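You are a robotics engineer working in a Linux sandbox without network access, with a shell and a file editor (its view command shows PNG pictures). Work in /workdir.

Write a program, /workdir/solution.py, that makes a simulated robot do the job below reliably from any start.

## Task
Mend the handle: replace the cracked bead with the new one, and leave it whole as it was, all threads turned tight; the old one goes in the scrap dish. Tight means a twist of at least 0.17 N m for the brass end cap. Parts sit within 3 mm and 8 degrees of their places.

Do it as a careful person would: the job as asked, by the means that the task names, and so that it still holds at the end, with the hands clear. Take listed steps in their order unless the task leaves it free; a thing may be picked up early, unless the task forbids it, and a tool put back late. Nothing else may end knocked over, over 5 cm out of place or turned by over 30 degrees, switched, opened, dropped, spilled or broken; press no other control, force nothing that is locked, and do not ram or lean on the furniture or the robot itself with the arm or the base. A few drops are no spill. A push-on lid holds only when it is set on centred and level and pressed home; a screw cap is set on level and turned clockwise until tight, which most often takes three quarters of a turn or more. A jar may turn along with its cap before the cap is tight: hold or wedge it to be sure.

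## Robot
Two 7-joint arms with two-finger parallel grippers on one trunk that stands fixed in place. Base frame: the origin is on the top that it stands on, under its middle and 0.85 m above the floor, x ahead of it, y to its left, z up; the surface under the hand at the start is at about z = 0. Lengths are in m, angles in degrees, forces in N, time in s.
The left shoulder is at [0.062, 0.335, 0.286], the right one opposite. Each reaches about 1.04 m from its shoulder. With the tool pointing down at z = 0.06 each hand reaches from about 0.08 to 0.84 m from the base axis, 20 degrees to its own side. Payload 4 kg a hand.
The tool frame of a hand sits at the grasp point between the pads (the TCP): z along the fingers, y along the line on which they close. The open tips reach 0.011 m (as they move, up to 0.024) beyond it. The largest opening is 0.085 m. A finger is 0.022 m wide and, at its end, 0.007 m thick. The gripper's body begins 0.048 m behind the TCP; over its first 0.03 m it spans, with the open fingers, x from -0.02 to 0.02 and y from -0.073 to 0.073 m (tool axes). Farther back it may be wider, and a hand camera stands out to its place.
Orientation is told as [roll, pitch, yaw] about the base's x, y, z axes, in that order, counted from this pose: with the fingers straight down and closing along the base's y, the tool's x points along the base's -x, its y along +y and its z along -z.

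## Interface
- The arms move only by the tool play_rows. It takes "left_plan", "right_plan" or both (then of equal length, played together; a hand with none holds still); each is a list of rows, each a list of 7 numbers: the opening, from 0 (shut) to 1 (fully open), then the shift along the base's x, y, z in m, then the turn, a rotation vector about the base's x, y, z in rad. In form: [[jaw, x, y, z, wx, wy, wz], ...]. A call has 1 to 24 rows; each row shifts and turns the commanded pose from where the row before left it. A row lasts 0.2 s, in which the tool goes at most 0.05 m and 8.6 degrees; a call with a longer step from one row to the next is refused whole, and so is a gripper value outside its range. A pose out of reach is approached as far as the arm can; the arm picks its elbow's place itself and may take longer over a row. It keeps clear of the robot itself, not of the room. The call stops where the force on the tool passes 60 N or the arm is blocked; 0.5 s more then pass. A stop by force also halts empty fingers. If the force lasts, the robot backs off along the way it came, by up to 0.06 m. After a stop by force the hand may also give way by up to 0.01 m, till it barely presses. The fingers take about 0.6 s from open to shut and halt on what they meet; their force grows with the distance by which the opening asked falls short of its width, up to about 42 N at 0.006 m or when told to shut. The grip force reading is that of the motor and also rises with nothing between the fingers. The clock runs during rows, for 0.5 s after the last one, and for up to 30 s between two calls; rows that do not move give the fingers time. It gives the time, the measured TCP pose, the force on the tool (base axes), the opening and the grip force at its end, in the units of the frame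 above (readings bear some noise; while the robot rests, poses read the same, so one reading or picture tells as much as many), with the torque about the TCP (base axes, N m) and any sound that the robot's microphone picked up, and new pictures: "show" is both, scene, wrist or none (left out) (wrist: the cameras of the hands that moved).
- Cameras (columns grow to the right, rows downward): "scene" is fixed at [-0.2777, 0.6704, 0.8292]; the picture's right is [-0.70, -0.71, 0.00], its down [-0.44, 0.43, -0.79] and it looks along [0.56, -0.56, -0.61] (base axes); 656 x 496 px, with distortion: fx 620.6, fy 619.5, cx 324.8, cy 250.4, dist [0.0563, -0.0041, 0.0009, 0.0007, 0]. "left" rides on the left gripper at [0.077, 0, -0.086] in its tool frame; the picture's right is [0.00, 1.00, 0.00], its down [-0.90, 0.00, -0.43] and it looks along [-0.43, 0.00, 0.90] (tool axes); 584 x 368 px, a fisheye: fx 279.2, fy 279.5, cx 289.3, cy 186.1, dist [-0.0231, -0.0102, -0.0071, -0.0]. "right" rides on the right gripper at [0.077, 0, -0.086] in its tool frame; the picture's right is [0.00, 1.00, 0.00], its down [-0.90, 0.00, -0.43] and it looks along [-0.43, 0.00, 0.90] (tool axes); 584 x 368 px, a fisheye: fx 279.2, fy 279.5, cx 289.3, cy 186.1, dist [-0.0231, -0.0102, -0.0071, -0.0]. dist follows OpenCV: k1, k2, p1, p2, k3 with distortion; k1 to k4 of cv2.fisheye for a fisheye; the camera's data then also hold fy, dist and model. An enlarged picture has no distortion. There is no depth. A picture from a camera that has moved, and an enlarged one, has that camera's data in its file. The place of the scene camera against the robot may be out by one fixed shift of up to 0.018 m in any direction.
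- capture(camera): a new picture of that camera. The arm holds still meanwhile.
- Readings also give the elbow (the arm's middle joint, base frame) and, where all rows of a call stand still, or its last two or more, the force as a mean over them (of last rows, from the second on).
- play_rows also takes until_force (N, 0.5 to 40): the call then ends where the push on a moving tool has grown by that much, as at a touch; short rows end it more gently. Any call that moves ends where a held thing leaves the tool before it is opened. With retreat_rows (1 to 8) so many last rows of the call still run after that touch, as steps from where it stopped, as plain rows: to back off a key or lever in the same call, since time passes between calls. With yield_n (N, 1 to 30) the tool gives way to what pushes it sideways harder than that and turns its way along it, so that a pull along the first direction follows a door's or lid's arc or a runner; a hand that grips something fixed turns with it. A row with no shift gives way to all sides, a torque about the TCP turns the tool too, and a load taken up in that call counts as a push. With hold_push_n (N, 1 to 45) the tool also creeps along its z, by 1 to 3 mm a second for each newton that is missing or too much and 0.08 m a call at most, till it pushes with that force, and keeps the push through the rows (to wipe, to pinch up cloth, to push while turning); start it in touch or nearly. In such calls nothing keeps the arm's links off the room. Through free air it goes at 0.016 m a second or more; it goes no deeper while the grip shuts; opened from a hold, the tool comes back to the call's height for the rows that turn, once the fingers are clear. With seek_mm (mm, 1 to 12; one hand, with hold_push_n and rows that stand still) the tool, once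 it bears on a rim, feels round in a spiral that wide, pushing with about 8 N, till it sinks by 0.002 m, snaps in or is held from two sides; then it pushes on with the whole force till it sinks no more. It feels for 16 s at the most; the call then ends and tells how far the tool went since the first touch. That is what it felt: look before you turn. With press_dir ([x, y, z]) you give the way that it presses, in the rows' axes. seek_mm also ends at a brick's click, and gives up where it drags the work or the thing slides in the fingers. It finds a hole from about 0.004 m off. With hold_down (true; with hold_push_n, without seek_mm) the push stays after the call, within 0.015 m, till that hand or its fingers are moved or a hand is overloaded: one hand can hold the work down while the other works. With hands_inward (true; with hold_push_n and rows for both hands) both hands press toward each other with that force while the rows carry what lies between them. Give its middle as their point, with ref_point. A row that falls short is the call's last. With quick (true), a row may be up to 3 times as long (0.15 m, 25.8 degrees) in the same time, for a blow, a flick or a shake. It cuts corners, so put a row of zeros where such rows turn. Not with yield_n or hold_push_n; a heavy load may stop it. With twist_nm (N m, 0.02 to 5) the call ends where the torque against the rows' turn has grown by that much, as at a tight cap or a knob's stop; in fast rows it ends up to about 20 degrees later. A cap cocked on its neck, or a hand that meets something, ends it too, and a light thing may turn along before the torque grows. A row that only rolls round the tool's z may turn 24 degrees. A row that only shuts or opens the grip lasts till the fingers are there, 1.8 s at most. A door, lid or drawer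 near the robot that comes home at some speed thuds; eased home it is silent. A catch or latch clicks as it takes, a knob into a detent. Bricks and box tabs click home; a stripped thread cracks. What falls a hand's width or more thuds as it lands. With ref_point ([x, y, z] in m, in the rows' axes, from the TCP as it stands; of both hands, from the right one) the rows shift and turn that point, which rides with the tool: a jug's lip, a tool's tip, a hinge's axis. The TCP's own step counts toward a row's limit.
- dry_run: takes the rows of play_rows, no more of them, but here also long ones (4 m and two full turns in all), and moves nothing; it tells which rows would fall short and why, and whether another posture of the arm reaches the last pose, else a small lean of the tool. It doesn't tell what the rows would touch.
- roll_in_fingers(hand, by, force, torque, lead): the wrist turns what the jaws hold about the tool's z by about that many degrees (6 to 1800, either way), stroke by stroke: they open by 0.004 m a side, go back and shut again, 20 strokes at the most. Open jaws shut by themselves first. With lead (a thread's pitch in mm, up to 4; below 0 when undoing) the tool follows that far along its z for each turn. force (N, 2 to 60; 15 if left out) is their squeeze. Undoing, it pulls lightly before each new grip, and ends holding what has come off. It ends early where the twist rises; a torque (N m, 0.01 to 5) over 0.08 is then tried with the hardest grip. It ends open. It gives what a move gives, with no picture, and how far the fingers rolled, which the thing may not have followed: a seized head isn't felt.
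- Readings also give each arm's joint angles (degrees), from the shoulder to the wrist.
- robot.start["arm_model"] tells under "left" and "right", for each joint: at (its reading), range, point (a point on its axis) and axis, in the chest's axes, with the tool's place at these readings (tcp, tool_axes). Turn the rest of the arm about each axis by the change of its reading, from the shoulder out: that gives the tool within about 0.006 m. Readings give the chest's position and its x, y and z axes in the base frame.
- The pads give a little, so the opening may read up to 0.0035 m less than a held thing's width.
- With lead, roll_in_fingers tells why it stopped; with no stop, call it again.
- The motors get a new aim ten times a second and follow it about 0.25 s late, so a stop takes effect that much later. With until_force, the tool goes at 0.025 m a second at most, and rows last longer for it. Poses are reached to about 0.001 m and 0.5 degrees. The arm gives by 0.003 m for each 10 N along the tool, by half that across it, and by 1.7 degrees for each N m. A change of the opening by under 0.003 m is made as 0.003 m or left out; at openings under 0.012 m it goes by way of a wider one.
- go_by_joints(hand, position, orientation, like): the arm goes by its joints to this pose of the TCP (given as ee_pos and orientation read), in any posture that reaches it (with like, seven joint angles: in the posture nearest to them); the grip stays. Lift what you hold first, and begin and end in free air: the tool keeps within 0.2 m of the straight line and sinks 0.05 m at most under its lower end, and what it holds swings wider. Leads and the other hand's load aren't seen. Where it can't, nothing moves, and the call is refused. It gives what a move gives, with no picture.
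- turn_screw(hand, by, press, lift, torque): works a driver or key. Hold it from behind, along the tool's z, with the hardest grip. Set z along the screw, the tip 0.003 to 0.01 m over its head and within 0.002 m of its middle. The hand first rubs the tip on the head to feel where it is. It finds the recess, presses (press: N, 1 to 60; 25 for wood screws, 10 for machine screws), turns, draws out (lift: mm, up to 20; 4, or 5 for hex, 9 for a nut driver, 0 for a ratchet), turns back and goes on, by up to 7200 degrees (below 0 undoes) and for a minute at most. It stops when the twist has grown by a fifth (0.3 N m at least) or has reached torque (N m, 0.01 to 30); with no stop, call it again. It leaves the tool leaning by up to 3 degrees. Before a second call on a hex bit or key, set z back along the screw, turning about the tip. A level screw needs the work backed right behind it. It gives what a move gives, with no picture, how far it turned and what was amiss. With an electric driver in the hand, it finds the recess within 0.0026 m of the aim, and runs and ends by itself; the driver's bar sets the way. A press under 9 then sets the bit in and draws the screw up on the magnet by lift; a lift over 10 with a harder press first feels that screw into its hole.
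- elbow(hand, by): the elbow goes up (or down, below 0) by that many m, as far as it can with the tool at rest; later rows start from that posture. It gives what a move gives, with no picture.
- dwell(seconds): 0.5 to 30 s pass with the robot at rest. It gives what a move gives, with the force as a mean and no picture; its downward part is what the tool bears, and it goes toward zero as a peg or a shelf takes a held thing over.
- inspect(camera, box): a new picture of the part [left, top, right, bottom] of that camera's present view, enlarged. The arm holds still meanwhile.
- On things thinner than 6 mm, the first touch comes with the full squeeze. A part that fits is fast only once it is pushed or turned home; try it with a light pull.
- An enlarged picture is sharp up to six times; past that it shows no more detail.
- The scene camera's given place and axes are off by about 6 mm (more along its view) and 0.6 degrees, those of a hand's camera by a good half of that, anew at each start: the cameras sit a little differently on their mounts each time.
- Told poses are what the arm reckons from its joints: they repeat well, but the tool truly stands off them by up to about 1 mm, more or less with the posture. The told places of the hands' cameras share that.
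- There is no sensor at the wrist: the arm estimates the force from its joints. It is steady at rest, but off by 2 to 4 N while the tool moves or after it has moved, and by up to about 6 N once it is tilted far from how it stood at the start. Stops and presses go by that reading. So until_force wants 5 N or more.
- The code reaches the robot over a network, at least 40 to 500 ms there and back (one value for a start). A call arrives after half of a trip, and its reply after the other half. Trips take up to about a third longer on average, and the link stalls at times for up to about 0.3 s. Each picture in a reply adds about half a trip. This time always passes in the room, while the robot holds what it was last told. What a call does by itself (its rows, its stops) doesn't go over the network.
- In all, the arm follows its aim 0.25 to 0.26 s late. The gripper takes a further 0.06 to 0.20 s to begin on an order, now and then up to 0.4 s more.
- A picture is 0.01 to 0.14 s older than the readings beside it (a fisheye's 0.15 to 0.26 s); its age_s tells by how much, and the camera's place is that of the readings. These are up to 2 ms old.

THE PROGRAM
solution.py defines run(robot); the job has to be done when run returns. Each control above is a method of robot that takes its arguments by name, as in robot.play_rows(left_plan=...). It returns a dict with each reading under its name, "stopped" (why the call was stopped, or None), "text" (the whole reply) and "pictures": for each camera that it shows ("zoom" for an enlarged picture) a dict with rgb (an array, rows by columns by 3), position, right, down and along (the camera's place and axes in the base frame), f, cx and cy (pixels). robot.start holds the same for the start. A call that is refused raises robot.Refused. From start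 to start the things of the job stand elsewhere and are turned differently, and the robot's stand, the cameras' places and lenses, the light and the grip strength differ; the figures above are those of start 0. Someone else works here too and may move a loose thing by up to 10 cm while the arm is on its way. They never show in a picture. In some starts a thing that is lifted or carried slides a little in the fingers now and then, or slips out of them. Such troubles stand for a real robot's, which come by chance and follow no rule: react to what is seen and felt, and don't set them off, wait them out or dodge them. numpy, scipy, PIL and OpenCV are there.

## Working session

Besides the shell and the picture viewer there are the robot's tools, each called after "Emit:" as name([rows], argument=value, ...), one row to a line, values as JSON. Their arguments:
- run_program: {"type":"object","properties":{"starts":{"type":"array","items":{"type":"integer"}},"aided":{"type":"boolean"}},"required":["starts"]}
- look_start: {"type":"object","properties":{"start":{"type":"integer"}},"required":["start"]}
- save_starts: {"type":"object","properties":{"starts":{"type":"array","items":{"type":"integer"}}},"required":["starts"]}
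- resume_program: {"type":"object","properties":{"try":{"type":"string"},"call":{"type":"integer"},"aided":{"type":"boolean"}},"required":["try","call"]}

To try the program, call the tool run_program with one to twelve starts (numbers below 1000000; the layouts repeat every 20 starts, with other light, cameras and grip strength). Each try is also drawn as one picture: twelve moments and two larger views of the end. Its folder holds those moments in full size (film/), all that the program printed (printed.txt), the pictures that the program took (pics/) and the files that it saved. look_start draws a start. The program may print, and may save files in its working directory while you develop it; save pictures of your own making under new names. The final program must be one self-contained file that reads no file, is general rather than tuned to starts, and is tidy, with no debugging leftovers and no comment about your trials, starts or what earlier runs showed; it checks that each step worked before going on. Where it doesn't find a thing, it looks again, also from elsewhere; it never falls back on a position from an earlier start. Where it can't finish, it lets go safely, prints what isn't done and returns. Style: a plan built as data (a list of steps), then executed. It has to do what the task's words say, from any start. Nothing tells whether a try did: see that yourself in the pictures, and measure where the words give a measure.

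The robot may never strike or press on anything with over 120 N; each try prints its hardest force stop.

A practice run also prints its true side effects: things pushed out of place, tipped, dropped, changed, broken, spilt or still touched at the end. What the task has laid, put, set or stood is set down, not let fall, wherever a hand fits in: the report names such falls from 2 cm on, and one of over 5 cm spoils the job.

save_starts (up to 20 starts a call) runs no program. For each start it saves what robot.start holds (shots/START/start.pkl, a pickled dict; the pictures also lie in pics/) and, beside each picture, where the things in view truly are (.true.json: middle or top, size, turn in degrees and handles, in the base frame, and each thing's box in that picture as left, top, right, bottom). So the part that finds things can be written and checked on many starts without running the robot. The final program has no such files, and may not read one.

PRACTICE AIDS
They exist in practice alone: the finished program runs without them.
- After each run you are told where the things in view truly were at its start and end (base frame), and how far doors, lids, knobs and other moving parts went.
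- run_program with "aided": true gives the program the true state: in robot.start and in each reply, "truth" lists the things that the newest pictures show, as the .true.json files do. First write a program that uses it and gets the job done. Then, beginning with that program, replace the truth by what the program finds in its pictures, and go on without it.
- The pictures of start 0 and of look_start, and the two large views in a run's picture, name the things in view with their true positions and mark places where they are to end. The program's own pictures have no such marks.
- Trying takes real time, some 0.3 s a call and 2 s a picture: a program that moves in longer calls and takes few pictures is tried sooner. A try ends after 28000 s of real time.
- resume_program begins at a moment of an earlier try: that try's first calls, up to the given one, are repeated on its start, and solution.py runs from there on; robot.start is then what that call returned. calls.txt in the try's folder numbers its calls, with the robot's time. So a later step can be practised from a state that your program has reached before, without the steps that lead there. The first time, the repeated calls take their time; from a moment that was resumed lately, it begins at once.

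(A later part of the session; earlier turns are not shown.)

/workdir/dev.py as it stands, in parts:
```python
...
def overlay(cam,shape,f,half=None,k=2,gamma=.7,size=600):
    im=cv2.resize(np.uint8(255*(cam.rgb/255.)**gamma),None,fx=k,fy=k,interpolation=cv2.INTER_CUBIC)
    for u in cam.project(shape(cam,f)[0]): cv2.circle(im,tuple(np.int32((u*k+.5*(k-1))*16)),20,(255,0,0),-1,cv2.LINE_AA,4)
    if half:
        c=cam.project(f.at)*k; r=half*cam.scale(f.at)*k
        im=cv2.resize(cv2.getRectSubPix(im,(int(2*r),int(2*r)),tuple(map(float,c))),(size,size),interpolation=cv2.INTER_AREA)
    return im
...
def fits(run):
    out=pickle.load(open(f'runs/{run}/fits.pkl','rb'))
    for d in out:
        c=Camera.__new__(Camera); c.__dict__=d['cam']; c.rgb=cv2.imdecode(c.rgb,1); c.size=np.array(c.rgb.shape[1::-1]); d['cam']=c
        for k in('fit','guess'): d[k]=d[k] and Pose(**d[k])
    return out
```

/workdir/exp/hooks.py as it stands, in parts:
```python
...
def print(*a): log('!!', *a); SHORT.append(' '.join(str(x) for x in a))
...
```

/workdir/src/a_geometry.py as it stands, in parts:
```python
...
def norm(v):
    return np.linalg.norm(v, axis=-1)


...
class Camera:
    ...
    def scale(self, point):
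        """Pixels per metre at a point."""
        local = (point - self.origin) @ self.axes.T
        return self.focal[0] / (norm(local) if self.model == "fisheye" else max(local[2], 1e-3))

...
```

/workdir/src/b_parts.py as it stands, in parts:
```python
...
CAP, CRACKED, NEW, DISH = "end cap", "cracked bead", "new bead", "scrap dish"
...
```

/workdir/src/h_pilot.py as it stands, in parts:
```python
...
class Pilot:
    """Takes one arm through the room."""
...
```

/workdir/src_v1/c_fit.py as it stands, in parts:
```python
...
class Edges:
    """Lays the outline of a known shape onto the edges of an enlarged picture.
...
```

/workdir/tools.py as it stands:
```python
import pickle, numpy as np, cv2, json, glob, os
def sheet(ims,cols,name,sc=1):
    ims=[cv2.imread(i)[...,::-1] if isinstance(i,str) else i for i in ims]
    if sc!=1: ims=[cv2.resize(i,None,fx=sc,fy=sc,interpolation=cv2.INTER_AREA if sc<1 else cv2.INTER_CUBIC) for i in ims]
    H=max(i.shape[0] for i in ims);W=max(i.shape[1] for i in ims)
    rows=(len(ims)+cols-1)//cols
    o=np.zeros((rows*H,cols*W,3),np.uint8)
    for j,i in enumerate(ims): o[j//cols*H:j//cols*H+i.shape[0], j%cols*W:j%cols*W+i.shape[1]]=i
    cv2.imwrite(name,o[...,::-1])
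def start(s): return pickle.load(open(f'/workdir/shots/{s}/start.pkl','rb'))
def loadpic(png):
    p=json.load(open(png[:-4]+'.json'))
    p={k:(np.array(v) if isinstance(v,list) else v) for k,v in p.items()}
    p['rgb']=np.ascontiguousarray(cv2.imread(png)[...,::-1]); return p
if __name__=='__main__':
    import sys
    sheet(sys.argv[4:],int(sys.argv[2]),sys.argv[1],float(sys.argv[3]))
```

```bash
cd /workdir; sed -n '323,362p' runs/015_start13/log.txt | cut -c1-230; echo; sed -n '56,100p' runs/015_start18/log.txt | cut -c1-230
```

```text
== fetch blue bead
274 play_rows  t474/1061 [216.1  52.  299.3] (h-170 l50) F [ 0.  -1.6  2.5] op42.5 el0.65 q [ 94 -23  93 134] 
277 play_rows  t477/1064 [248.3 184.9 300.8] (h180 l50) F [-0.3 -2.9  3.4] op42.5 el0.66 q [ 95 -10 103 151] 
278 play_rows  t479/1067 [248.2 184.6  99.2] (h180 l50) F [-1.1 -0.9  3.5] op42.5 el0.56 q [105  -3  74 155] 
279 inspect {'camera': 'left', 'box': [243, 139, 342, 239]}
     find_blobs [176.7 186.3] 0.40
     fit_part blue bead [178.9 184.6  21.1] ax[-0.2  0.1] s0.94  true [179. 186.  20.] tilt 0 yaw -110.0
282 play_rows  t481/1070 [248.5 184.5 100.5] (h180 l50) F [-0.6 -0.3  3.4] op42.5 el0.56 q [105  -3  74 155] 
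283 play_rows  t483/1072 [186.7 184.7  48.2] (h180 l50) F [-0.9 -2.5  4.1] op42.5 el0.54 q [116  -2  58 155] 
284 inspect {'camera': 'left', 'box': [221, 184, 366, 330]}
     find_blobs [173.  186.2] 0.08
!! put the blue bead on the rod: the blue bead is not where it was thought to be
== recover
285 play_rows  t484/1074 [186.9 184.6  48.2] (h180 l50) F [-0.9 -2.5  4.1] op42.5 el0.54 q [116  -2  58 155] 
286 play_rows  t485/1074 [186.8 184.6  48.2] (h180 l50) F [-0.9 -2.5  4.1] op42.5 el0.54 q [116  -2  58 155] 
287 play_rows  t490/1079 [187.5 184.3 300.5] (h180 l50) F [-1.2 -1.3  2.7] op42.5 el0.68 q [106 -13  98 151] 
== search blue bead
288 capture {'camera': 'left'}
     find_blobs [176.4 183.4] 0.43; [169.7  18.1] 0.26; [166.3  45.1] 0.11
289 inspect {'camera': 'left', 'box': [264, 259, 317, 312]}
     find_blobs [178.1 185.1] 0.45
     fit_part blue bead [176.9 185.1  14.4] ax[ 0.1 -0.9] s0.78  true [179. 186.  20.] tilt 0 yaw -110.0
== fetch blue bead
290 play_rows  t492/1083 [187.4 184.3 300.4] (h180 l50) F [-1.1 -1.3  2.7] op42.5 el0.68 q [106 -13  98 151] 
!! put the blue bead on the rod: the hand cannot get at the blue bead
== recover
291 play_rows  t493/1085 [187.5 184.3 300.4] (h180 l50) F [-1.2 -1.3  2.7] op42.5 el0.68 q [106 -13  98 151] 
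292 play_rows  t494/1086 [187.4 184.3 300.4] (h180 l50) F [-1.1 -1.3  2.7] op42.5 el0.68 q [106 -13  98 151] 
293 play_rows  t495/1087 [187.4 184.3 300.4] (h180 l50) F [-1.1 -1.3  2.8] op42.5 el0.68 q [106 -13  98 151] 
== search blue bead
294 capture {'camera': 'left'}
     find_blobs [176.4 183.4] 0.43; [169.7  18.1] 0.26; [166.3  45.1] 0.10
295 inspect {'camera': 'left', 'box': [264, 259, 317, 312]}
     find_blobs [178.1 185.1] 0.46
     fit_part blue bead [177.1 184.9  12.7] ax[-0.2  0. ] s0.80  true [179. 186.  20.] tilt 0 yaw -110.0
== fetch blue bead
296 play_rows  t496/1089 [187.4 184.3 300.4] (h180 l50) F [-1.2 -1.3  2.7] op42.5 el0.68 q [106 -13  98 151] 
!! put the blue bead on the rod: the hand cannot get at the blue bead
== recover
297 play_rows  t498/1091 [187.4 184.3 300.4] (h180 l50) F [-1.1 -1.3  2.7] op42.5 el0.68 q [106 -13  98 151] 

39 roll_in_fingers {'by': -1800, 'force': 60, 'lead': -0.8} t118/353 [649.9 241.8 245.7] (h170 l0) F [-1.9  1.3 -0.4] op37.7 el0.57 q [  55  -31   87 -160] fingers rolled: -850.0 | strokes: 5
40 roll_in_fingers {'by': -1800, 'force': 60, 'lead': -0.8} t190/634 [649.8 241.2 252.3] (h169 l0) F [ 0.2  1.  -1. ] op24.7 el0.58 q [  55  -26   86 -163] fingers rolled: -720.0 | strokes: 5 | stopped: it has come off its thread 
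41 play_rows  t191/635 [649.8 241.2 252.1] (h169 l0) F [ 0.1  1.1 -1. ] op24.7 el0.58 q [  55  -26   86 -163] 
42 play_rows  t193/639 [650.4 241.8 282.6] (h169 l0) F [ 1.1  2.2 -0.7] op24.7 el0.58 q [  50  -25   91 -164] 
== set_aside
45 play_rows  t196/646 [560.2 310.2 299.5] (h-151 l0) F [ 0.4  0.1 -1.3] op24.7 el0.58 q [  74  -45   96 -175] 
46 play_rows  t199/650 [560.6 311.2 130.6] (h-150 l0) F [-1.   1.6  0.8] op24.7 el0.51 q [  92  -56   77 -165] 
47 inspect {'camera': 'left', 'box': [227, 178, 347, 298]}
     fit_part end cap [560.5 310.9 109. ] ax[-0.5  0.6] s0.86 yaw171 true [560. 311. 121.] tilt 0 yaw -9.0
     see_grip end cap [ 0.3 -0.1 21.6] ax[-0.1  0.6] s0.86
48 play_rows  t203/660 [560.7 310.4  43.8] (h-151 l0) F [-0.2  0.9  1.7] op24.7 el0.46 q [  95  -64   70 -161] 
49 play_rows {'until_force': 6} t206/668 [561.5 310.9  35.6] (h-152 l1) F [-2.2  0.   0.6] op24.7 el0.46 q [  95  -64   70 -162] stopped in row 8 (left hand): the force on the tool changed by as much as was asked; the commanded po
50 play_rows  t207/672 [561.5 310.9  35.6] (h-152 l1) F [-1.7 -0.6 -0.1] op41.5 el0.46 q [  95  -64   70 -162] 
51 play_rows  t209/674 [561.7 310.2 130.4] (h-152 l1) F [-0.8  0.3 -1.6] op41.5 el0.51 q [  91  -56   78 -166] 
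52 inspect {'camera': 'left', 'box': [237, 114, 336, 213]}
     find_blobs [562.8 312.6] 0.36
     fit_part end cap [561.6 310.5  13.8] ax[-0.6  0.2] s0.88 yaw171 true [561. 311.  26.] tilt 0 yaw -9.0
== unthread purple bead
53 dry left hand would fall short: row 3, 4, 5, 6, 7, 8 (row 3: joint 6, 7 at its end (1 is at the shoulder); short by 0.094 m and 69.0 degrees; another posture of the arm reaches the last pose)
54 dry left hand would fall short: row 3, 4, 5, 6, 7, 8, 9, 10 (row 3: joint 6, 7 at its end (1 is at the shoulder); short by 0.05 m and 133.0 degrees; another posture of the arm reaches the last pose)
55 dry left hand would fall short: row 3, 4, 5, 6, 7, 8 (row 3: joint 6, 7 at its end (1 is at the shoulder); short by 0.093 m and 75.0 degrees; another posture of the arm reaches the last pose)
56 dry left hand would fall short: row 3, 4, 5, 6, 7, 8, 9, 10 (row 3: joint 6, 7 at its end (1 is at the shoulder); short by 0.05 m and 133.0 degrees; another posture of the arm reaches the last pose)
57 dry left hand would fall short: row 3, 4, 5, 6, 7, 8 (row 3: joint 6, 7 at its end (1 is at the shoulder); short by 0.093 m and 83.0 degrees; another posture of the arm reaches the last pose)
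58 dry left hand would fall short: row 3, 4, 5, 6, 7, 8, 9, 10 (row 3: joint 6, 7 at its end (1 is at the shoulder); short by 0.049 m and 133.0 degrees; another posture of the arm reaches the last pose)
59 dry left hand would fall short: row 3, 4, 5, 6, 7, 8 (row 3: joint 6, 7 at its end (1 is at the shoulder); short by 0.094 m and 63.0 degrees; another posture of the arm reaches the last pose)
60 dry left hand would fall short: row 3, 4, 5, 6, 7, 8, 9, 10 (row 3: joint 6, 7 at its end (1 is at the shoulder); short by 0.051 m and 133.0 degrees; another posture of the arm reaches the last pose)
63 play_rows  t218/685 [636.2 271.6 304.2] (h97 l46) F [-2.6 -0.8 -3.8] op41.5 el0.49 q [ 50  -8  92 -99] the left upper arm leant on something, up to 65 N | hardest press of base, trunk or arm so far: 63 N | stops so far: 1 | sto
!! put the purple bead aside: stopped in row 22 (left hand): the arm was blocked (upper arm on something outside); the commanded pose is now the measured one
== recover
64 play_rows  t220/687 [636.1 272.2 304.1] (h97 l46) F [-2.6 -0.9 -3.4] op41.5 el0.49 q [ 50  -8  92 -99] the left upper arm leant on something, up to 6 N | hardest press of base, trunk or arm so far: 63 N | stops so far: 1
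65 play_rows  t221/688 [636.1 272.2 304.1] (h97 l46) F [-2.6 -0.8 -3.1] op41.5 el0.49 q [ 50  -8  92 -99] the left upper arm leant on something, up to 6 N | hardest press of base, trunk or arm so far: 63 N | stops so far: 1
66 play_rows  t222/689 [636.1 272.2 304.1] (h97 l46) F [-2.6 -0.7 -3.2] op41.5 el0.49 q [ 50  -8  92 -99] the left upper arm leant on something, up to 6 N | hardest press of base, trunk or arm so far: 63 N | stops so far: 1
== unthread purple bead
67 dry left hand would fall short: row 3, 4, 5, 6, 7, 8 (row 3: joint 6 at its end (1 is at the shoulder); short by 0.025 m and 157.0 degrees; another posture of the arm reaches the last pose)
69 dry left hand would fall short: row 3, 4, 5, 6 (row 3: joint 6 at its end (1 is at the shoulder); short by 0.025 m and 157.0 degrees; another posture of the arm reaches the last pose)
71 play_rows  t229/696 [647.2 255.1 300.8] (h-52 l28) F [1.6 1.7 2.1] op41.5 el0.64 q [ 69 -34  74  64] the left upper arm leant on something, up to 51 N | hardest press of base, trunk or arm so far: 63 N | stops so far: 1
72 play_rows  t231/698 [651.2 250.4 300.4] (h-90 l52) F [-0.2  2.2  3.6] op41.5 el0.57 q [ 57 -47  91 110] hardest press of base, trunk or arm so far: 63 N | stops so far: 1
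73 play_rows  t232/699 [649.8 250.7 300.3] (h-90 l52) F [-0.6  2.6  3.6] op41.5 el0.57 q [ 57 -46  91 109] hardest press of base, trunk or arm so far: 63 N | stops so far: 1
74 play_rows  t234/701 [650.1 249.5 228.1] (h-90 l52) F [0.7 3.1 3.6] op41.5 el0.55 q [ 63 -46  84 117] hardest press of base, trunk or arm so far: 63 N | stops so far: 1
75 inspect {'camera': 'left', 'box': [237, 208, 337, 308]}
     fit_part purple bead [649.8 241.5 208.5] ax[-0.2 -0.2] s0.80  true [650. 242. 207.] tilt 0 yaw -179.0
76 play_rows  t236/704 [649.5 250.2 220.7] (h-90 l52) F [1.1 4.  4.2] op41.5 el0.55 q [ 64 -46  83 118] hardest press of base, trunk or arm so far: 63 N | stops so far: 1
77 play_rows  t238/711 [649.5 250.3 221. ] (h-90 l52) F [0.9 4.1 4.5] op26.9 el0.55 q [ 64 -46  83 118] hardest press of base, trunk or arm so far: 63 N | stops so far: 1
78 play_rows  t240/716 [649.6 251.5 268.6] (h-90 l52) F [-0.2  3.7  1.4] op26.9 el0.56 q [ 60 -46  88 113] hardest press of base, trunk or arm so far: 63 N | stops so far: 1
== set_aside
```

```bash
cd /workdir
ls runs/015_start13/pics | tail -40 | tr '\n' ' '; cat > exp/v1.py <<'E'
exec(open('dev.py').read())
F=fits('015_start8'); ims=[]
for d in F:
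    if d['part']==CAP and d['n']>40 and len(ims)<8 and (d['fit'] is not None or len(ims)<2):
        p=d['fit'] or d['guess']; print(d['n'],p.score, d['cam'].scale(p.at)/1000)
        ims.append(overlay(d['cam'],cap_shape,p,0.03,k=2,size=400))
sheet(ims,4,'view/a.png')
E
python3 - < exp/v1.py
```

```text
286_zoom.json 286_zoom.png 295_zoom.json 295_zoom.png 302_zoom.json 302_zoom.png 307_zoom.json 307_zoom.png 311_left.json 311_left.png 312_zoom.json 312_zoom.png 318_left.json 318_left.png 319_zoom.json 319_zoom.png 324_left.json 324_left.png 325_zoom.json 325_zoom.png 330_left.json 330_left.png 331_zoom.json 331_zoom.png 336_left.json 336_left.png 337_zoom.json 337_zoom.png 342_left.json 342_left.png 343_zoom.json 343_zoom.png 348_left.json 348_left.png 349_zoom.json 349_zoom.png 355_left.json 355_left.png 356_zoom.json 356_zoom.png 43 0.0 6.08433475338518
48 0.0 8.154104383531669
67 0.6251064204209912 5.511494632293808
370 0.5687432045706914 5.4336170685420475
381 0.589105788161991 5.882246834774067
386 0.571063633450105 7.450175155336226
391 0.5828950208780598 6.96317536420028
399 0.6782687838389672 9.620034313714239
```

View /workdir/view/a.png

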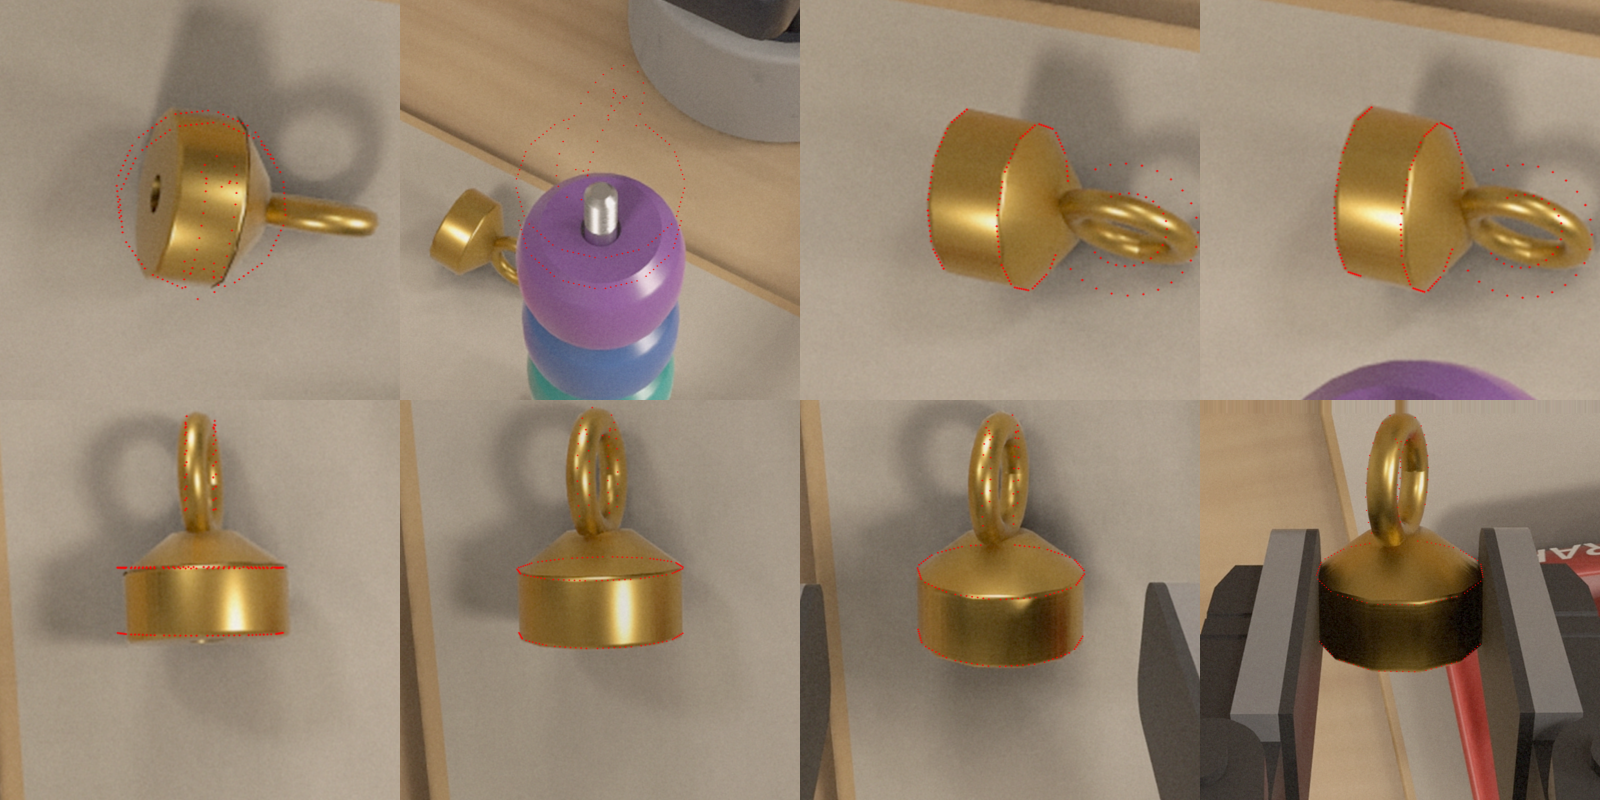

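```bash
cd /workdir; for s in 0 1 3 6 12 18 19 9; do echo "--- $s"; grep -n '!!' runs/015_start$s/log.txt | cut -c1-150 | head -8; done; for s in 1 12; do n=$(grep -n 'left the tool' runs/015_start$s/log.txt | head -1 | cut -d: -f1); sed -n "$((n-5)),$((n+26))p" runs/015_start$s/log.txt | cut -c1-170; echo; done
```

```text
--- 0
221:!! put the green bead on the rod: the green bead is not where it was thought to be
430:!! The handle is mended.
--- 1
116:!! put the teal bead aside: stopped in row 9 (left hand): the held thing left the tool; the commanded pose is now the measured one
212:!! put the new bead on the rod: the new bead is not where it was thought to be
445:!! The handle is mended.
--- 3
391:!! The handle is mended.
--- 6
389:!! The handle is mended.
--- 12
99:!! put the blue bead aside: stopped in row 7 (left hand): the held thing left the tool; the commanded pose is now the measured one
352:!! put the blue bead on the rod: 0.4419 is not a number from -0.4 to 0.4
384:!! put the purple bead on the rod: the purple bead is not where it was thought to be
505:!! The handle is mended.
--- 18
83:!! put the purple bead aside: stopped in row 22 (left hand): the arm was blocked (upper arm on something outside); the commanded pose is now the me
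337:!! put the blue bead on the rod: the blue bead is not where it was thought to be
470:!! The handle is mended.
--- 19
391:!! The handle is mended.
--- 9
66:!! put the purple bead aside: the purple bead is not to be made out on the rod
76:!! put the purple bead aside: the purple bead is not to be made out on the rod
86:!! put the purple bead aside: the purple bead is not to be made out on the rod
96:!! put the purple bead aside: the purple bead is not to be made out on the rod
106:!! put the purple bead aside: the purple bead is not to be made out on the rod
116:!! put the purple bead aside: the purple bead is not to be made out on the rod
126:!! put the purple bead aside: the purple bead is not to be made out on the rod
136:!! put the purple bead aside: the purple bead is not to be made out on the rod
     fit_part teal bead [209.1  -0.3 166. ] ax[-0.4 -0.2] s0.75  true [208.   0. 166.] tilt 0 yaw -90.0
88 play_rows  t261/739 [217.8   1.7 179.3] (h-170 l52) F [-1.8 -0.1  2.9] op42.0 el0.58 q [ 95 -22  78 137] 
89 play_rows  t262/743 [217.8   1.7 179.5] (h-170 l52) F [-1.7  0.   3.1] op26.4 el0.59 q [ 95 -22  78 137] 
90 play_rows  t265/752 [218.1   1.7 268.7] (h-170 l52) F [-0.3  0.  -0.9] op26.4 el0.62 q [ 90 -24  89 132] 
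== set_aside
93 play_rows  t268/758 [253.1 150.  300.7] (h170 l52) F [ 0.6 -0.7 -0.4] op0.0 el0.63 q [ 88  -7 107 149] heard: thud | stopped in row 9 (left hand): the held thing left 
!! put the teal bead aside: stopped in row 9 (left hand): the held thing left the tool; the commanded pose is now the measured one
== recover
94 play_rows  t270/759 [253.1 149.9 300.7] (h170 l52) F [ 0.6 -0.7 -0.4] op0.0 el0.63 q [ 88  -8 107 149] 
95 play_rows  t271/760 [253.1 149.9 300.7] (h170 l52) F [ 0.6 -0.6 -0.3] op41.6 el0.63 q [ 88  -8 107 149] 
96 play_rows  t272/761 [253.1 149.9 300.7] (h170 l52) F [ 0.7 -0.7 -0.4] op41.6 el0.63 q [ 88  -8 107 149] 
== search teal bead
97 capture {'camera': 'left'}
     find_blobs [349.7 177.5] 0.22; [164.1 -28.4] 0.01; [167.4  32.4] 0.01
98 inspect {'camera': 'left', 'box': [298, 316, 351, 368]}
     find_blobs [351.3 179.1] 0.21
     fit_part teal bead None  true [366. 130.  12.] tilt 2 yaw -112.0
== spot_on_rod teal bead
101 play_rows  t277/768 [280.9  63.3 320.1] (h-140 l55) F [-1.7  0.  -0.1] op41.6 el0.67 q [ 99 -36  89 130] 
102 play_rows  t279/769 [280.8  63.3 320.1] (h-140 l55) F [-1.7  0.1 -0.2] op41.6 el0.67 q [ 99 -36  89 130] 
103 inspect {'camera': 'left', 'box': [260, 149, 318, 207]}
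     fit_part teal bead None  true [366. 130.  12.] tilt 2 yaw -112.0
104 inspect {'camera': 'left', 'box': [266, 188, 312, 234]}
     fit_part teal bead None  true [366. 130.  12.] tilt 2 yaw -112.0
105 capture {'camera': 'scene'}
     find_blobs [386.8 174.1] 0.36; [ 407.1 -450.3] 0.25; [ 488.1 -440.1] 0.19
108 play_rows  t283/775 [363.9  17.5 320.2] (h-150 l25) F [-0.4  0.5  1.6] op41.6 el0.66 q [ 77 -13  87 114] 
109 play_rows  t284/776 [365.2  17.5 320.1] (h-150 l25) F [-1.1 -0.1  0.8] op41.6 el0.66 q [ 76 -13  88 113] 
110 capture {'camera': 'left'}
     find_blobs [ 363.2 -430. ] 0.28; [353.1 180.9] 0.27; [ 427.3 -423.3] 0.20
111 inspect {'camera': 'left', 'box': [360, 226, 408, 274]}
     find_blobs [354.7 182.5] 0.27

74 play_rows  t240/695 [229.4 126.5 299.9] (h-170 l52) F [ 0.9 -1.8  0.1] op26.4 el0.67 q [ 98 -23 101 151] 
75 play_rows  t242/699 [229.5 125.3  97.6] (h-170 l52) F [ 3.7 -1.1 -0.6] op26.4 el0.57 q [107 -21  72 162] 
76 inspect {'camera': 'left', 'box': [227, 196, 349, 318]}
     fit_part blue bead [219.2 123.5  84.6] ax[0.5 0.2] s0.89  true [220. 124.  84.] tilt 0 yaw -90.0
     see_grip blue bead [-3.8  0.  16.3] ax[51.3 -0. ] s0.89
77 play_rows  t244/704 [172.7 116.1  52.2] (h-170 l52) F [ 1.  -1.2 -1.3] op0.0 el0.54 q [116 -20  56 158] stopped in row 7 (left hand): the held thing left the tool; the
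!! put the blue bead aside: stopped in row 7 (left hand): the held thing left the tool; the commanded pose is now the measured one
== recover
78 play_rows  t246/706 [172.7 116.1  52.2] (h-170 l52) F [ 0.7 -0.9 -1.5] op0.0 el0.54 q [116 -20  56 158] 
79 play_rows  t247/707 [172.7 116.1  52.1] (h-170 l52) F [ 0.8 -1.  -1.5] op42.4 el0.54 q [116 -20  56 158] 
80 play_rows  t252/712 [172.2 116.  300.3] (h-170 l51) F [ 2.6 -3.6 -1. ] op42.4 el0.68 q [107 -24  94 144] 
== search blue bead
81 capture {'camera': 'left'}
     find_blobs [169.9 -38.1] 0.23; [220.5  39.5] 0.13; [-164.3  -11.1] 0.04
82 inspect {'camera': 'left', 'box': [161, 251, 211, 301]}
     find_blobs [168.1 -36.5] 0.24
     fit_part blue bead None  true [281. 135.  20.] tilt 0 yaw -90.0
== spot_on_rod blue bead
85 play_rows  t256/717 [283.3  61.9 319.2] (h-140 l55) F [ 2.6 -1.7 -0.7] op42.4 el0.67 q [ 99 -38  90 132] 
86 play_rows  t258/719 [282.4  61.3 320.3] (h-140 l55) F [ 2.1 -1.4 -2.3] op42.4 el0.67 q [ 99 -38  90 132] 
87 inspect {'camera': 'left', 'box': [261, 150, 319, 208]}
     fit_part blue bead None  true [281. 135.  20.] tilt 0 yaw -90.0
88 inspect {'camera': 'left', 'box': [265, 177, 315, 227]}
     fit_part blue bead None  true [281. 135.  20.] tilt 0 yaw -90.0
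89 capture {'camera': 'scene'}
     find_blobs [271.1 134. ] 0.45; [234.   -7.8] 0.23; [639.  140.7] 0.22
92 play_rows  t262/725 [302.2 139.9 320.7] (h-170 l25) F [ 1.1 -1.9 -0.8] op42.4 el0.69 q [ 91 -10  93 142] 
93 play_rows  t264/726 [302.  138.3 319.4] (h-170 l25) F [ 1.3 -2.1 -0.9] op42.4 el0.69 q [ 91 -10  92 142] 
94 capture {'camera': 'left'}
     find_blobs [281.2 134. ] 0.47; [247.5 -34.8] 0.22; [166.5 -24.6] 0.22
95 inspect {'camera': 'left', 'box': [262, 168, 314, 219]}
     find_blobs [282.9 135.6] 0.48
```

```bash
cd /workdir; python3 tools.py view/a.png 3 0.6 runs/015_start13/pics/28*_zoom.png runs/015_start13/pics/27*_zoom.png; ls runs/015_start13/pics/2[78]*png; cat runs/015_start8/printed.txt | tail; for s in 0 1 3 6 8 9 12 13 18 19; do echo $s $(grep -o ' el0\.[0-9]*' runs/015_start$s/log.txt | sort | head -3); done
```

```text
runs/015_start13/pics/273_zoom.png
runs/015_start13/pics/278_zoom.png
runs/015_start13/pics/286_zoom.png
put the end cap aside: stopped in row 4 (left hand): the held thing left the tool; the commanded pose is now the measured one
put the green bead aside: the green bead is not to be made out on the rod
put the end cap on the rod: the end cap is not where it was thought to be
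put the end cap on the rod: the end cap is not where it was thought to be
put the end cap on the rod: stopped in row 7 (left hand): the held thing left the tool; the commanded pose is now the measured one
Not done: put the end cap on the rod; look into the scrap dish; put the cracked bead into the scrap dish; look the handle over
calls 534 real 1834
0 el0.46 el0.46 el0.46
1 el0.45 el0.45 el0.46
3 el0.44 el0.45 el0.45
6 el0.45 el0.45 el0.46
8 el0.36 el0.40 el0.40
9 el0.55 el0.55 el0.55
12 el0.17 el0.17 el0.18
13 el0.47 el0.48 el0.48
18 el0.36 el0.36 el0.38
19 el0.42 el0.42 el0.42
```

View /workdir/view/a.png

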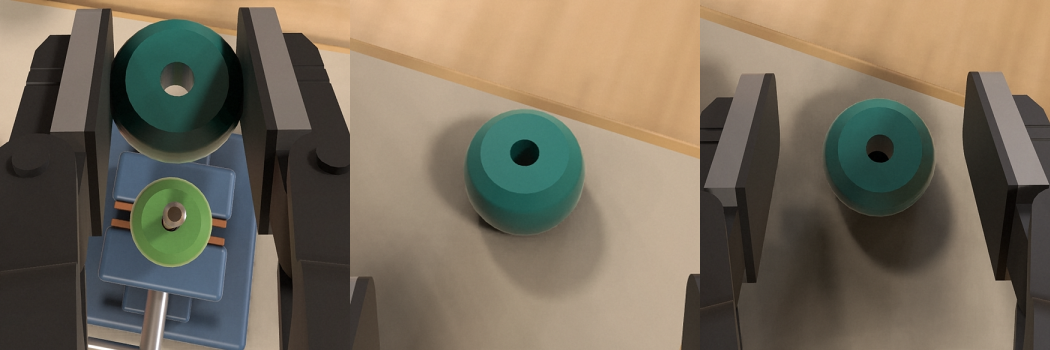

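```bash
cd /workdir; python3 tools.py view/a.png 3 0.6 runs/015_start13/pics/30[27]_zoom.png runs/015_start13/pics/312_zoom.png; n=$(grep -n 'el0.17' runs/015_start12/log.txt | head -1 | cut -d: -f1); sed -n "$((n-14)),$((n+14))p" runs/015_start12/log.txt | cut -c1-220; sed -n '138,160p' runs/015_start1/log.txt | cut -c1-170
```

```text
!! put the blue bead on the rod: 0.4419 is not a number from -0.4 to 0.4
== recover
296 play_rows  t572/1203 [197.4  -2.3 300.1] (h-170 l65) F [ 1.2  0.3 -1.8] op26.4 el0.21 q [ 89  40 100  46] 
297 play_rows  t573/1204 [197.4  -2.3 300.1] (h-170 l65) F [ 1.4  0.3 -1.8] op26.4 el0.21 q [ 89  40 100  46] 
== thread
300 play_rows  t575/1207 [195.5  -2.2 260.5] (h-170 l65) F [ 3.5 -0.9 -1.6] op26.4 el0.19 q [92 41 98 50] 
301 inspect {'camera': 'left', 'box': [221, 224, 356, 359]}
     fit_part blue bead [185.8  -3.8 250.6] ax[-0.1  0.3] s0.89  true [186.  -4. 250.] tilt 0 yaw 90.0
     see_grip blue bead [-4.8  0.1 13.1] ax[65.   0.2] s0.89
     fit_tip [207.9  -0.1 228.9] ax[0. 0.] s0.91 near [208.  -0. 229.]
302 play_rows  t577/1211 [217.9   2.  258.9] (h-170 l65) F [ 2.  -1.7 -1.7] op26.4 el0.20 q [ 88  39 100  55] 
303 play_rows  t579/1214 [218.5   1.4 254.7] (h-170 l65) F [ 1.8 -0.5 -0.9] op26.4 el0.20 q [ 88  39 100  55] 
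304 play_rows {'until_force': 6} t580/1216 [217.4   1.1 250.7] (h-170 l65) F [ 2.2 -2.  -3.2] op26.4 el0.20 q [89 40 99 56] 
305 play_rows {'until_force': 6} t583/1222 [217.6   1.8 241.1] (h-170 l65) F [ 3.5 -1.2 -2. ] op26.4 el0.19 q [89 40 99 56] stopped in row 8 (left hand): the force on the tool changed by as much as was asked; the command
306 play_rows {'hold_push_n': 6, 'press_dir': [0, 0, -1], 'seek_mm': 3} t596/1287 [216.4   1.6 198. ] (h-171 l65) F [ 5.7 -0.4 -1. ] op26.4 el0.17 q [90 43 98 61] the left tool went since the first touch: [-0.0015, 0.000
307 play_rows  t598/1294 [217.2   1.6 197.8] (h-171 l65) F [ 1.3 -0.9 -1.6] op42.0 el0.17 q [90 43 98 62] 
308 play_rows  t599/1295 [214.3   2.  206. ] (h-171 l65) F [ 2.6 -2.6 -4.2] op42.0 el0.18 q [90 41 97 62] 
309 inspect {'camera': 'left', 'box': [235, 222, 337, 325]}
     fit_part blue bead [207.6   0.1 187.6] ax[-0.4  0.1] s0.75  true [207.   0. 186.] tilt 0 yaw 89.0
310 play_rows  t602/1299 [214.8   1.8 300.3] (h-171 l65) F [ 3.1 -2.  -1.1] op42.0 el0.25 q [86 33 97 57] 
== fetch purple bead
311 play_rows  t603/1299 [214.7   1.8 300.1] (h-171 l65) F [ 3.1 -2.  -1. ] op42.0 el0.25 q [86 33 97 57] 
314 play_rows  t606/1303 [ 209.8 -116.1  300. ] (h-160 l50) F [ 1.1 -0.9 -1.1] op42.0 el0.34 q [79 45 90 51] 
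315 elbow {'by': 0.31020000000000003} t610/1307 [ 209.1 -116.1  299.9] (h-160 l50) F [ 2.5 -2.   0.3] op42.0 el0.63 q [ 80 -34  85 118] left hand out of reach, approached as far as the arm can: row 1
316 play_rows  t613/1309 [ 209.9 -115.8  100.3] (h-160 l50) F [ 2.9 -2.2 -1.7] op42.0 el0.54 q [ 90 -34  64 135] 
317 inspect {'camera': 'left', 'box': [238, 140, 339, 241]}
     find_blobs [ 141.9 -138.3] 0.40
     fit_part purple bead [ 144.2 -139.4   21.5] ax[-0.5 -0.1] s0.93  true [ 144. -140.   20.] tilt 0 yaw -90.0
320 play_rows  t615/1313 [ 209.8 -115.8   99.4] (h-160 l50) F [ 2.9 -1.4 -2.9] op42.0 el0.54 q [ 90 -34  64 135] 
110 capture {'camera': 'left'}
     find_blobs [ 363.2 -430. ] 0.28; [353.1 180.9] 0.27; [ 427.3 -423.3] 0.20
111 inspect {'camera': 'left', 'box': [360, 226, 408, 274]}
     find_blobs [354.7 182.5] 0.27
     fit_part teal bead None  true [366. 130.  12.] tilt 2 yaw -112.0
114 play_rows  t289/782 [239.1 138.1 319.5] (h-170 l25) F [ 0.7 -1.   1.2] op41.6 el0.70 q [100 -12  89 139] 
115 play_rows  t290/783 [239.2 138.  320.5] (h-170 l25) F [ 0.5 -0.4  0.9] op41.6 el0.70 q [100 -12  90 139] 
116 capture {'camera': 'left'}
     find_blobs [356.4 177.5] 0.36; [ 359.8 -433.4] 0.18; [ 434.1 -423.3] 0.16
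117 inspect {'camera': 'left', 'box': [279, 262, 327, 310]}
     find_blobs [358.1 179.1] 0.39
     fit_part teal bead [356.6 178.6  13. ] ax[ 0.2 -0.4] s0.92  true [366. 130.  12.] tilt 2 yaw -112.0
== unthread green bead
120 play_rows  t294/788 [217.9   0.2 299.5] (h-170 l52) F [-0.4  1.4  1.1] op41.6 el0.64 q [ 87 -26  93 129] 
121 play_rows  t295/789 [218.4   1.4 300.6] (h-170 l52) F [-1.   1.   0.7] op41.6 el0.64 q [ 87 -26  93 129] 
122 play_rows  t298/792 [217.2   1.7 165.6] (h-170 l52) F [ 0.3 -1.3  1.4] op41.6 el0.58 q [ 96 -22  76 138] 
123 inspect {'camera': 'left', 'box': [243, 208, 345, 310]}
     fit_part green bead [209.1   0.1 144.9] ax[-0.5 -0.1] s0.69  true [208.   0. 145.] tilt 0 yaw -90.0
124 play_rows  t300/795 [218.6   1.7 157.2] (h-170 l52) F [0.  0.2 1.9] op41.6 el0.57 q [ 95 -21  75 138] 
125 play_rows  t302/801 [218.7   1.6 157.4] (h-170 l52) F [0.1 0.1 2.2] op26.4 el0.57 q [ 95 -21  75 138] 
126 play_rows  t305/809 [218.7   2.1 269.3] (h-170 l52) F [0.3 0.4 0.6] op26.4 el0.62 q [ 90 -24  89 132] 
== set_aside
129 play_rows  t308/815 [253.2 149.5 299.9] (h170 l52) F [-0.4 -1.6  0.2] op26.4 el0.64 q [ 88  -8 107 150] 
```

View /workdir/view/a.png

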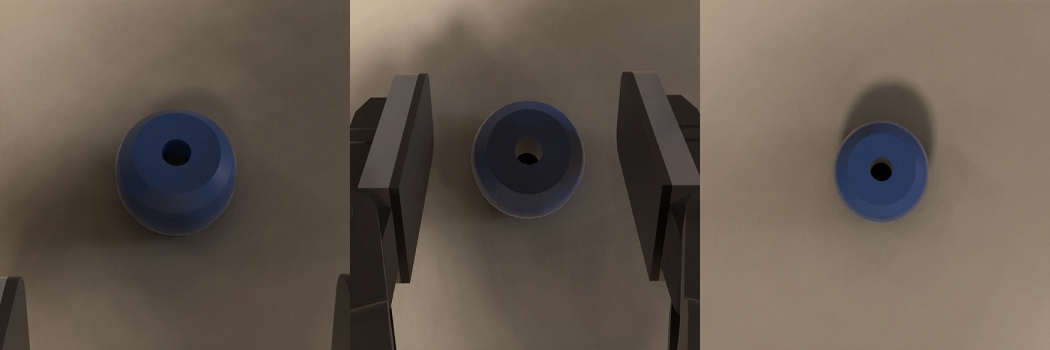

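```bash
cd /workdir; sed -n '322,352p' runs/015_start12/log.txt | cut -c1-200; python3 - <<'E'
import pickle,numpy as np
np.set_printoptions(precision=3,suppress=True)
s=pickle.load(open('shots/0/start.pkl','rb')); m=s['arm_model']['left']
for k in m: print(k, np.array(m[k]))
E
```

```text
267 play_rows  t529/1142 [217.    1.1 179. ] (h-170 l50) F [ 2.4 -1.2  0.5] op42.0 el0.59 q [ 96 -20  75 135] 
268 play_rows  t530/1144 [216.6   1.5 187.3] (h-170 l50) F [ 3.5 -2.  -0.6] op42.0 el0.59 q [ 96 -20  76 134] 
269 inspect {'camera': 'left', 'box': [238, 209, 339, 310]}
     fit_part teal bead [207.7  -0.6 166.7] ax[-0.4 -0.3] s0.70  true [208.  -1. 166.] tilt 0 yaw -89.0
270 play_rows  t533/1147 [216.6   2.  299.6] (h-170 l50) F [ 0.9 -0.4  0.7] op42.0 el0.64 q [ 88 -23  91 127] 
== fetch blue bead
271 play_rows  t534/1148 [216.6   2.  299.4] (h-170 l50) F [ 0.9 -0.5  0.5] op42.0 el0.64 q [ 88 -23  91 127] 
272 dry left hand would fall short: row 3, 4, 5, 6, 7, 8, 9, 10 (row 3: joint 4 at its end (1 is at the shoulder); short by 0.069 m and 103.0 degrees; another posture of the arm reaches the last pose)
274 dry left hand would fall short: row 3, 4, 5, 6 (row 3: joint 4 at its end (1 is at the shoulder); short by 0.069 m and 103.0 degrees; another posture of the arm reaches the last pose)
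276 play_rows  t541/1156 [205.6  89.3 300.8] (h-24 l34) F [ 0.  -2.1  0.7] op42.0 el0.68 q [125  19  53 -57] 
277 play_rows  t543/1158 [201.  118.9 300.1] (h9 l65) F [-2.5 -2.5 -0.2] op42.0 el0.53 q [128  13  51 -91] 
278 elbow {'by': 0.12490000000000001} t546/1160 [201.1 118.9 300.2] (h9 l65) F [-2.4 -0.7  1.6] op42.0 el0.65 q [ 128   39   66 -128] 
279 play_rows  t548/1163 [200.5 120.2  74.9] (h10 l65) F [-2.4 -0.6  1.5] op42.0 el0.44 q [ 133   23   30 -144] 
280 inspect {'camera': 'left', 'box': [238, 147, 340, 250]}
     find_blobs [287.  136.1] 0.42
     fit_part blue bead [282.  134.9  19. ] ax[-0.9 -0.1] s0.90  true [281. 135.  20.] tilt 0 yaw -90.0
283 play_rows  t551/1167 [199.4 120.5  79.3] (h10 l65) F [-1.7 -0.4  0. ] op42.0 el0.45 q [ 133   23   31 -143] 
284 play_rows  t554/1169 [271.8 133.5  46.7] (h10 l65) F [-2.8 -0.3  2.6] op42.0 el0.35 q [ 137   25   10 -143] 
285 inspect {'camera': 'left', 'box': [214, 200, 364, 350]}
     find_blobs [283.2 133. ] 0.29
     fit_part blue bead [281.3 135.3  20.5] ax[ 0.3 -0.3] s0.88  true [281. 135.  20.] tilt 0 yaw -90.0
286 play_rows {'until_force': 8} t556/1173 [271.5 133.5  30.9] (h10 l65) F [-2.4  0.8  1.6] op42.0 el0.34 q [ 136   23   10 -144] 
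287 play_rows  t558/1178 [271.5 133.4  29.9] (h10 l65) F [-2.5 -0.6  1.6] op26.4 el0.34 q [ 136   23   10 -144] 
288 play_rows  t560/1182 [199.7 120.5  79.1] (h10 l65) F [-2.   1.3  1. ] op26.4 el0.45 q [ 133   23   31 -144] 
== thread
289 dry left hand would fall short: row 3, 4, 5, 6, 7, 8 (row 3: the arm would meet the robot's body; short by 0.119 m and 178.0 degrees; another posture of the arm reaches the last pose)
291 dry left hand would fall short: row 3, 4, 5, 6 (row 3: the arm would meet the robot's body; short by 0.121 m and 178.0 degrees; another posture of the arm reaches the last pose)
293 play_rows  t567/1195 [197.5  46.7 300.4] (h-90 l15) F [ 0.6 -1.1  1.7] op26.4 el0.49 q [110  49  95 -45] 
294 play_rows  t570/1201 [197.4  -2.3 300.1] (h-170 l65) F [ 1.2  0.3 -1.8] op26.4 el0.21 q [ 89  40 100  46] 
295 elbow EXC 0.4419 is not a number from -0.4 to 0.4
!! put the blue bead on the rod: 0.4419 is not a number from -0.4 to 0.4
at [ 20.48   5.19 -14.35  80.08   1.29  94.89 145.24]
range [[-175.  175.]
 [-126.  126.]
 [-175.  175.]
 [   2.  145.]
 [-175.  175.]
 [-117.  117.]
 [-175.  175.]]
point [[ 0.06   0.33  -0.128]
 [ 0.062  0.335  0.   ]
 [ 0.082  0.334  0.21 ]
 [ 0.096  0.323  0.419]
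 [ 0.263  0.199  0.437]
 [ 0.35   0.139  0.446]
 [ 0.35   0.139  0.279]]
axis [[ 0.     0.    -1.   ]
 [ 0.35   0.937  0.   ]
 [ 0.085 -0.032  0.996]
 [ 0.57   0.821 -0.022]
 [ 0.82  -0.567  0.085]
 [ 0.569  0.823  0.   ]
 [-0.     0.    -1.   ]]
slides [False False False False False False False]
tcp [0.35  0.139 0.137]
tool_axes [[-1.    -0.002  0.   ]
 [-0.002  1.     0.   ]
 [-0.     0.    -1.   ]]
```

```bash
cd /workdir
cat > exp/v2.py <<'E'
exec(open('dev.py').read())
import collections
rows=[]
for s in (0,1,3,6,8,9,12,13,18,19):
    F=fits(f'015_start{s}'); sc=collections.defaultdict(list)
    for d in F:
        if d['kind']!='part': continue
        z=d['guess'].at[2]; dist=norm(d['guess'].at-d['cam'].origin)
        kind=('cap' if d['part']==CAP else 'bead')+('_high' if z>.06 else '_low')
        if d['fit']: sc[kind].append(d['fit'].score)
        else: sc['none'].append(d['n'])
    print(s,'grain %.3f'%np.median([Edges(d['cam'],d['guess'].at).grain for d in F[:6]]),{k:(np.round(np.sort(v)[:3],2).tolist() if k!='none' else v) for k,v in sc.items()})
E
python3 - < exp/v2.py
```

```text
0 grain 0.056 {'bead_low': [0.77, 0.85, 0.85], 'cap_high': [0.84, 0.88, 0.9], 'cap_low': [0.87, 0.87, 0.92], 'bead_high': [0.69, 0.69, 0.7], 'none': [188, 193, 194]}
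1 grain 0.075 {'bead_low': [0.82, 0.82, 0.85], 'cap_high': [0.84, 0.84, 0.85], 'cap_low': [0.85, 0.85, 0.91], 'bead_high': [0.69, 0.7, 0.71], 'none': [98, 103, 104, 111, 171]}
3 grain 0.096 {'bead_low': [0.73, 0.8, 0.8], 'cap_high': [0.81, 0.82, 0.83], 'cap_low': [0.8, 0.83, 0.88], 'bead_high': [0.59, 0.63, 0.64]}
6 grain 0.083 {'bead_low': [0.83, 0.83, 0.83], 'cap_high': [0.82, 0.83, 0.84], 'cap_low': [0.79, 0.8, 0.88], 'bead_high': [0.64, 0.67, 0.68]}
8 grain 0.090 {'bead_low': [0.69, 0.77, 0.77], 'cap_high': [0.68, 0.78, 0.82], 'none': [43, 48, 55, 61, 131, 245, 252, 347, 352, 357, 364, 376], 'cap_low': [0.57, 0.57, 0.58], 'bead_high': [0.56, 0.59, 0.6]}
9 grain 0.068 {'bead_low': [0.9], 'cap_high': [0.83, 0.89], 'cap_low': [0.85], 'none': [48, 56, 64, 72, 80, 88, 96, 104, 112, 120, 128, 136, 144, 152, 160, 168]}
12 grain 0.061 {'bead_low': [0.77, 0.79, 0.84], 'cap_high': [0.83, 0.88, 0.88], 'cap_low': [0.83, 0.87, 0.93], 'bead_high': [0.64, 0.68, 0.69], 'none': [82, 87, 88]}
13 grain 0.068 {'bead_low': [0.78, 0.8, 0.81], 'cap_high': [0.89, 0.91], 'cap_low': [0.87], 'bead_high': [0.69, 0.71, 0.71]}
18 grain 0.062 {'none': [15, 286], 'bead_low': [0.68, 0.8, 0.81], 'cap_high': [0.78, 0.86, 0.88], 'cap_low': [0.84, 0.86, 0.88], 'bead_high': [0.7, 0.71, 0.71]}
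19 grain 0.100 {'bead_low': [0.75, 0.77, 0.78], 'cap_high': [0.85, 0.85, 0.85], 'cap_low': [0.81, 0.84, 0.91], 'bead_high': [0.58, 0.59, 0.63]}
```

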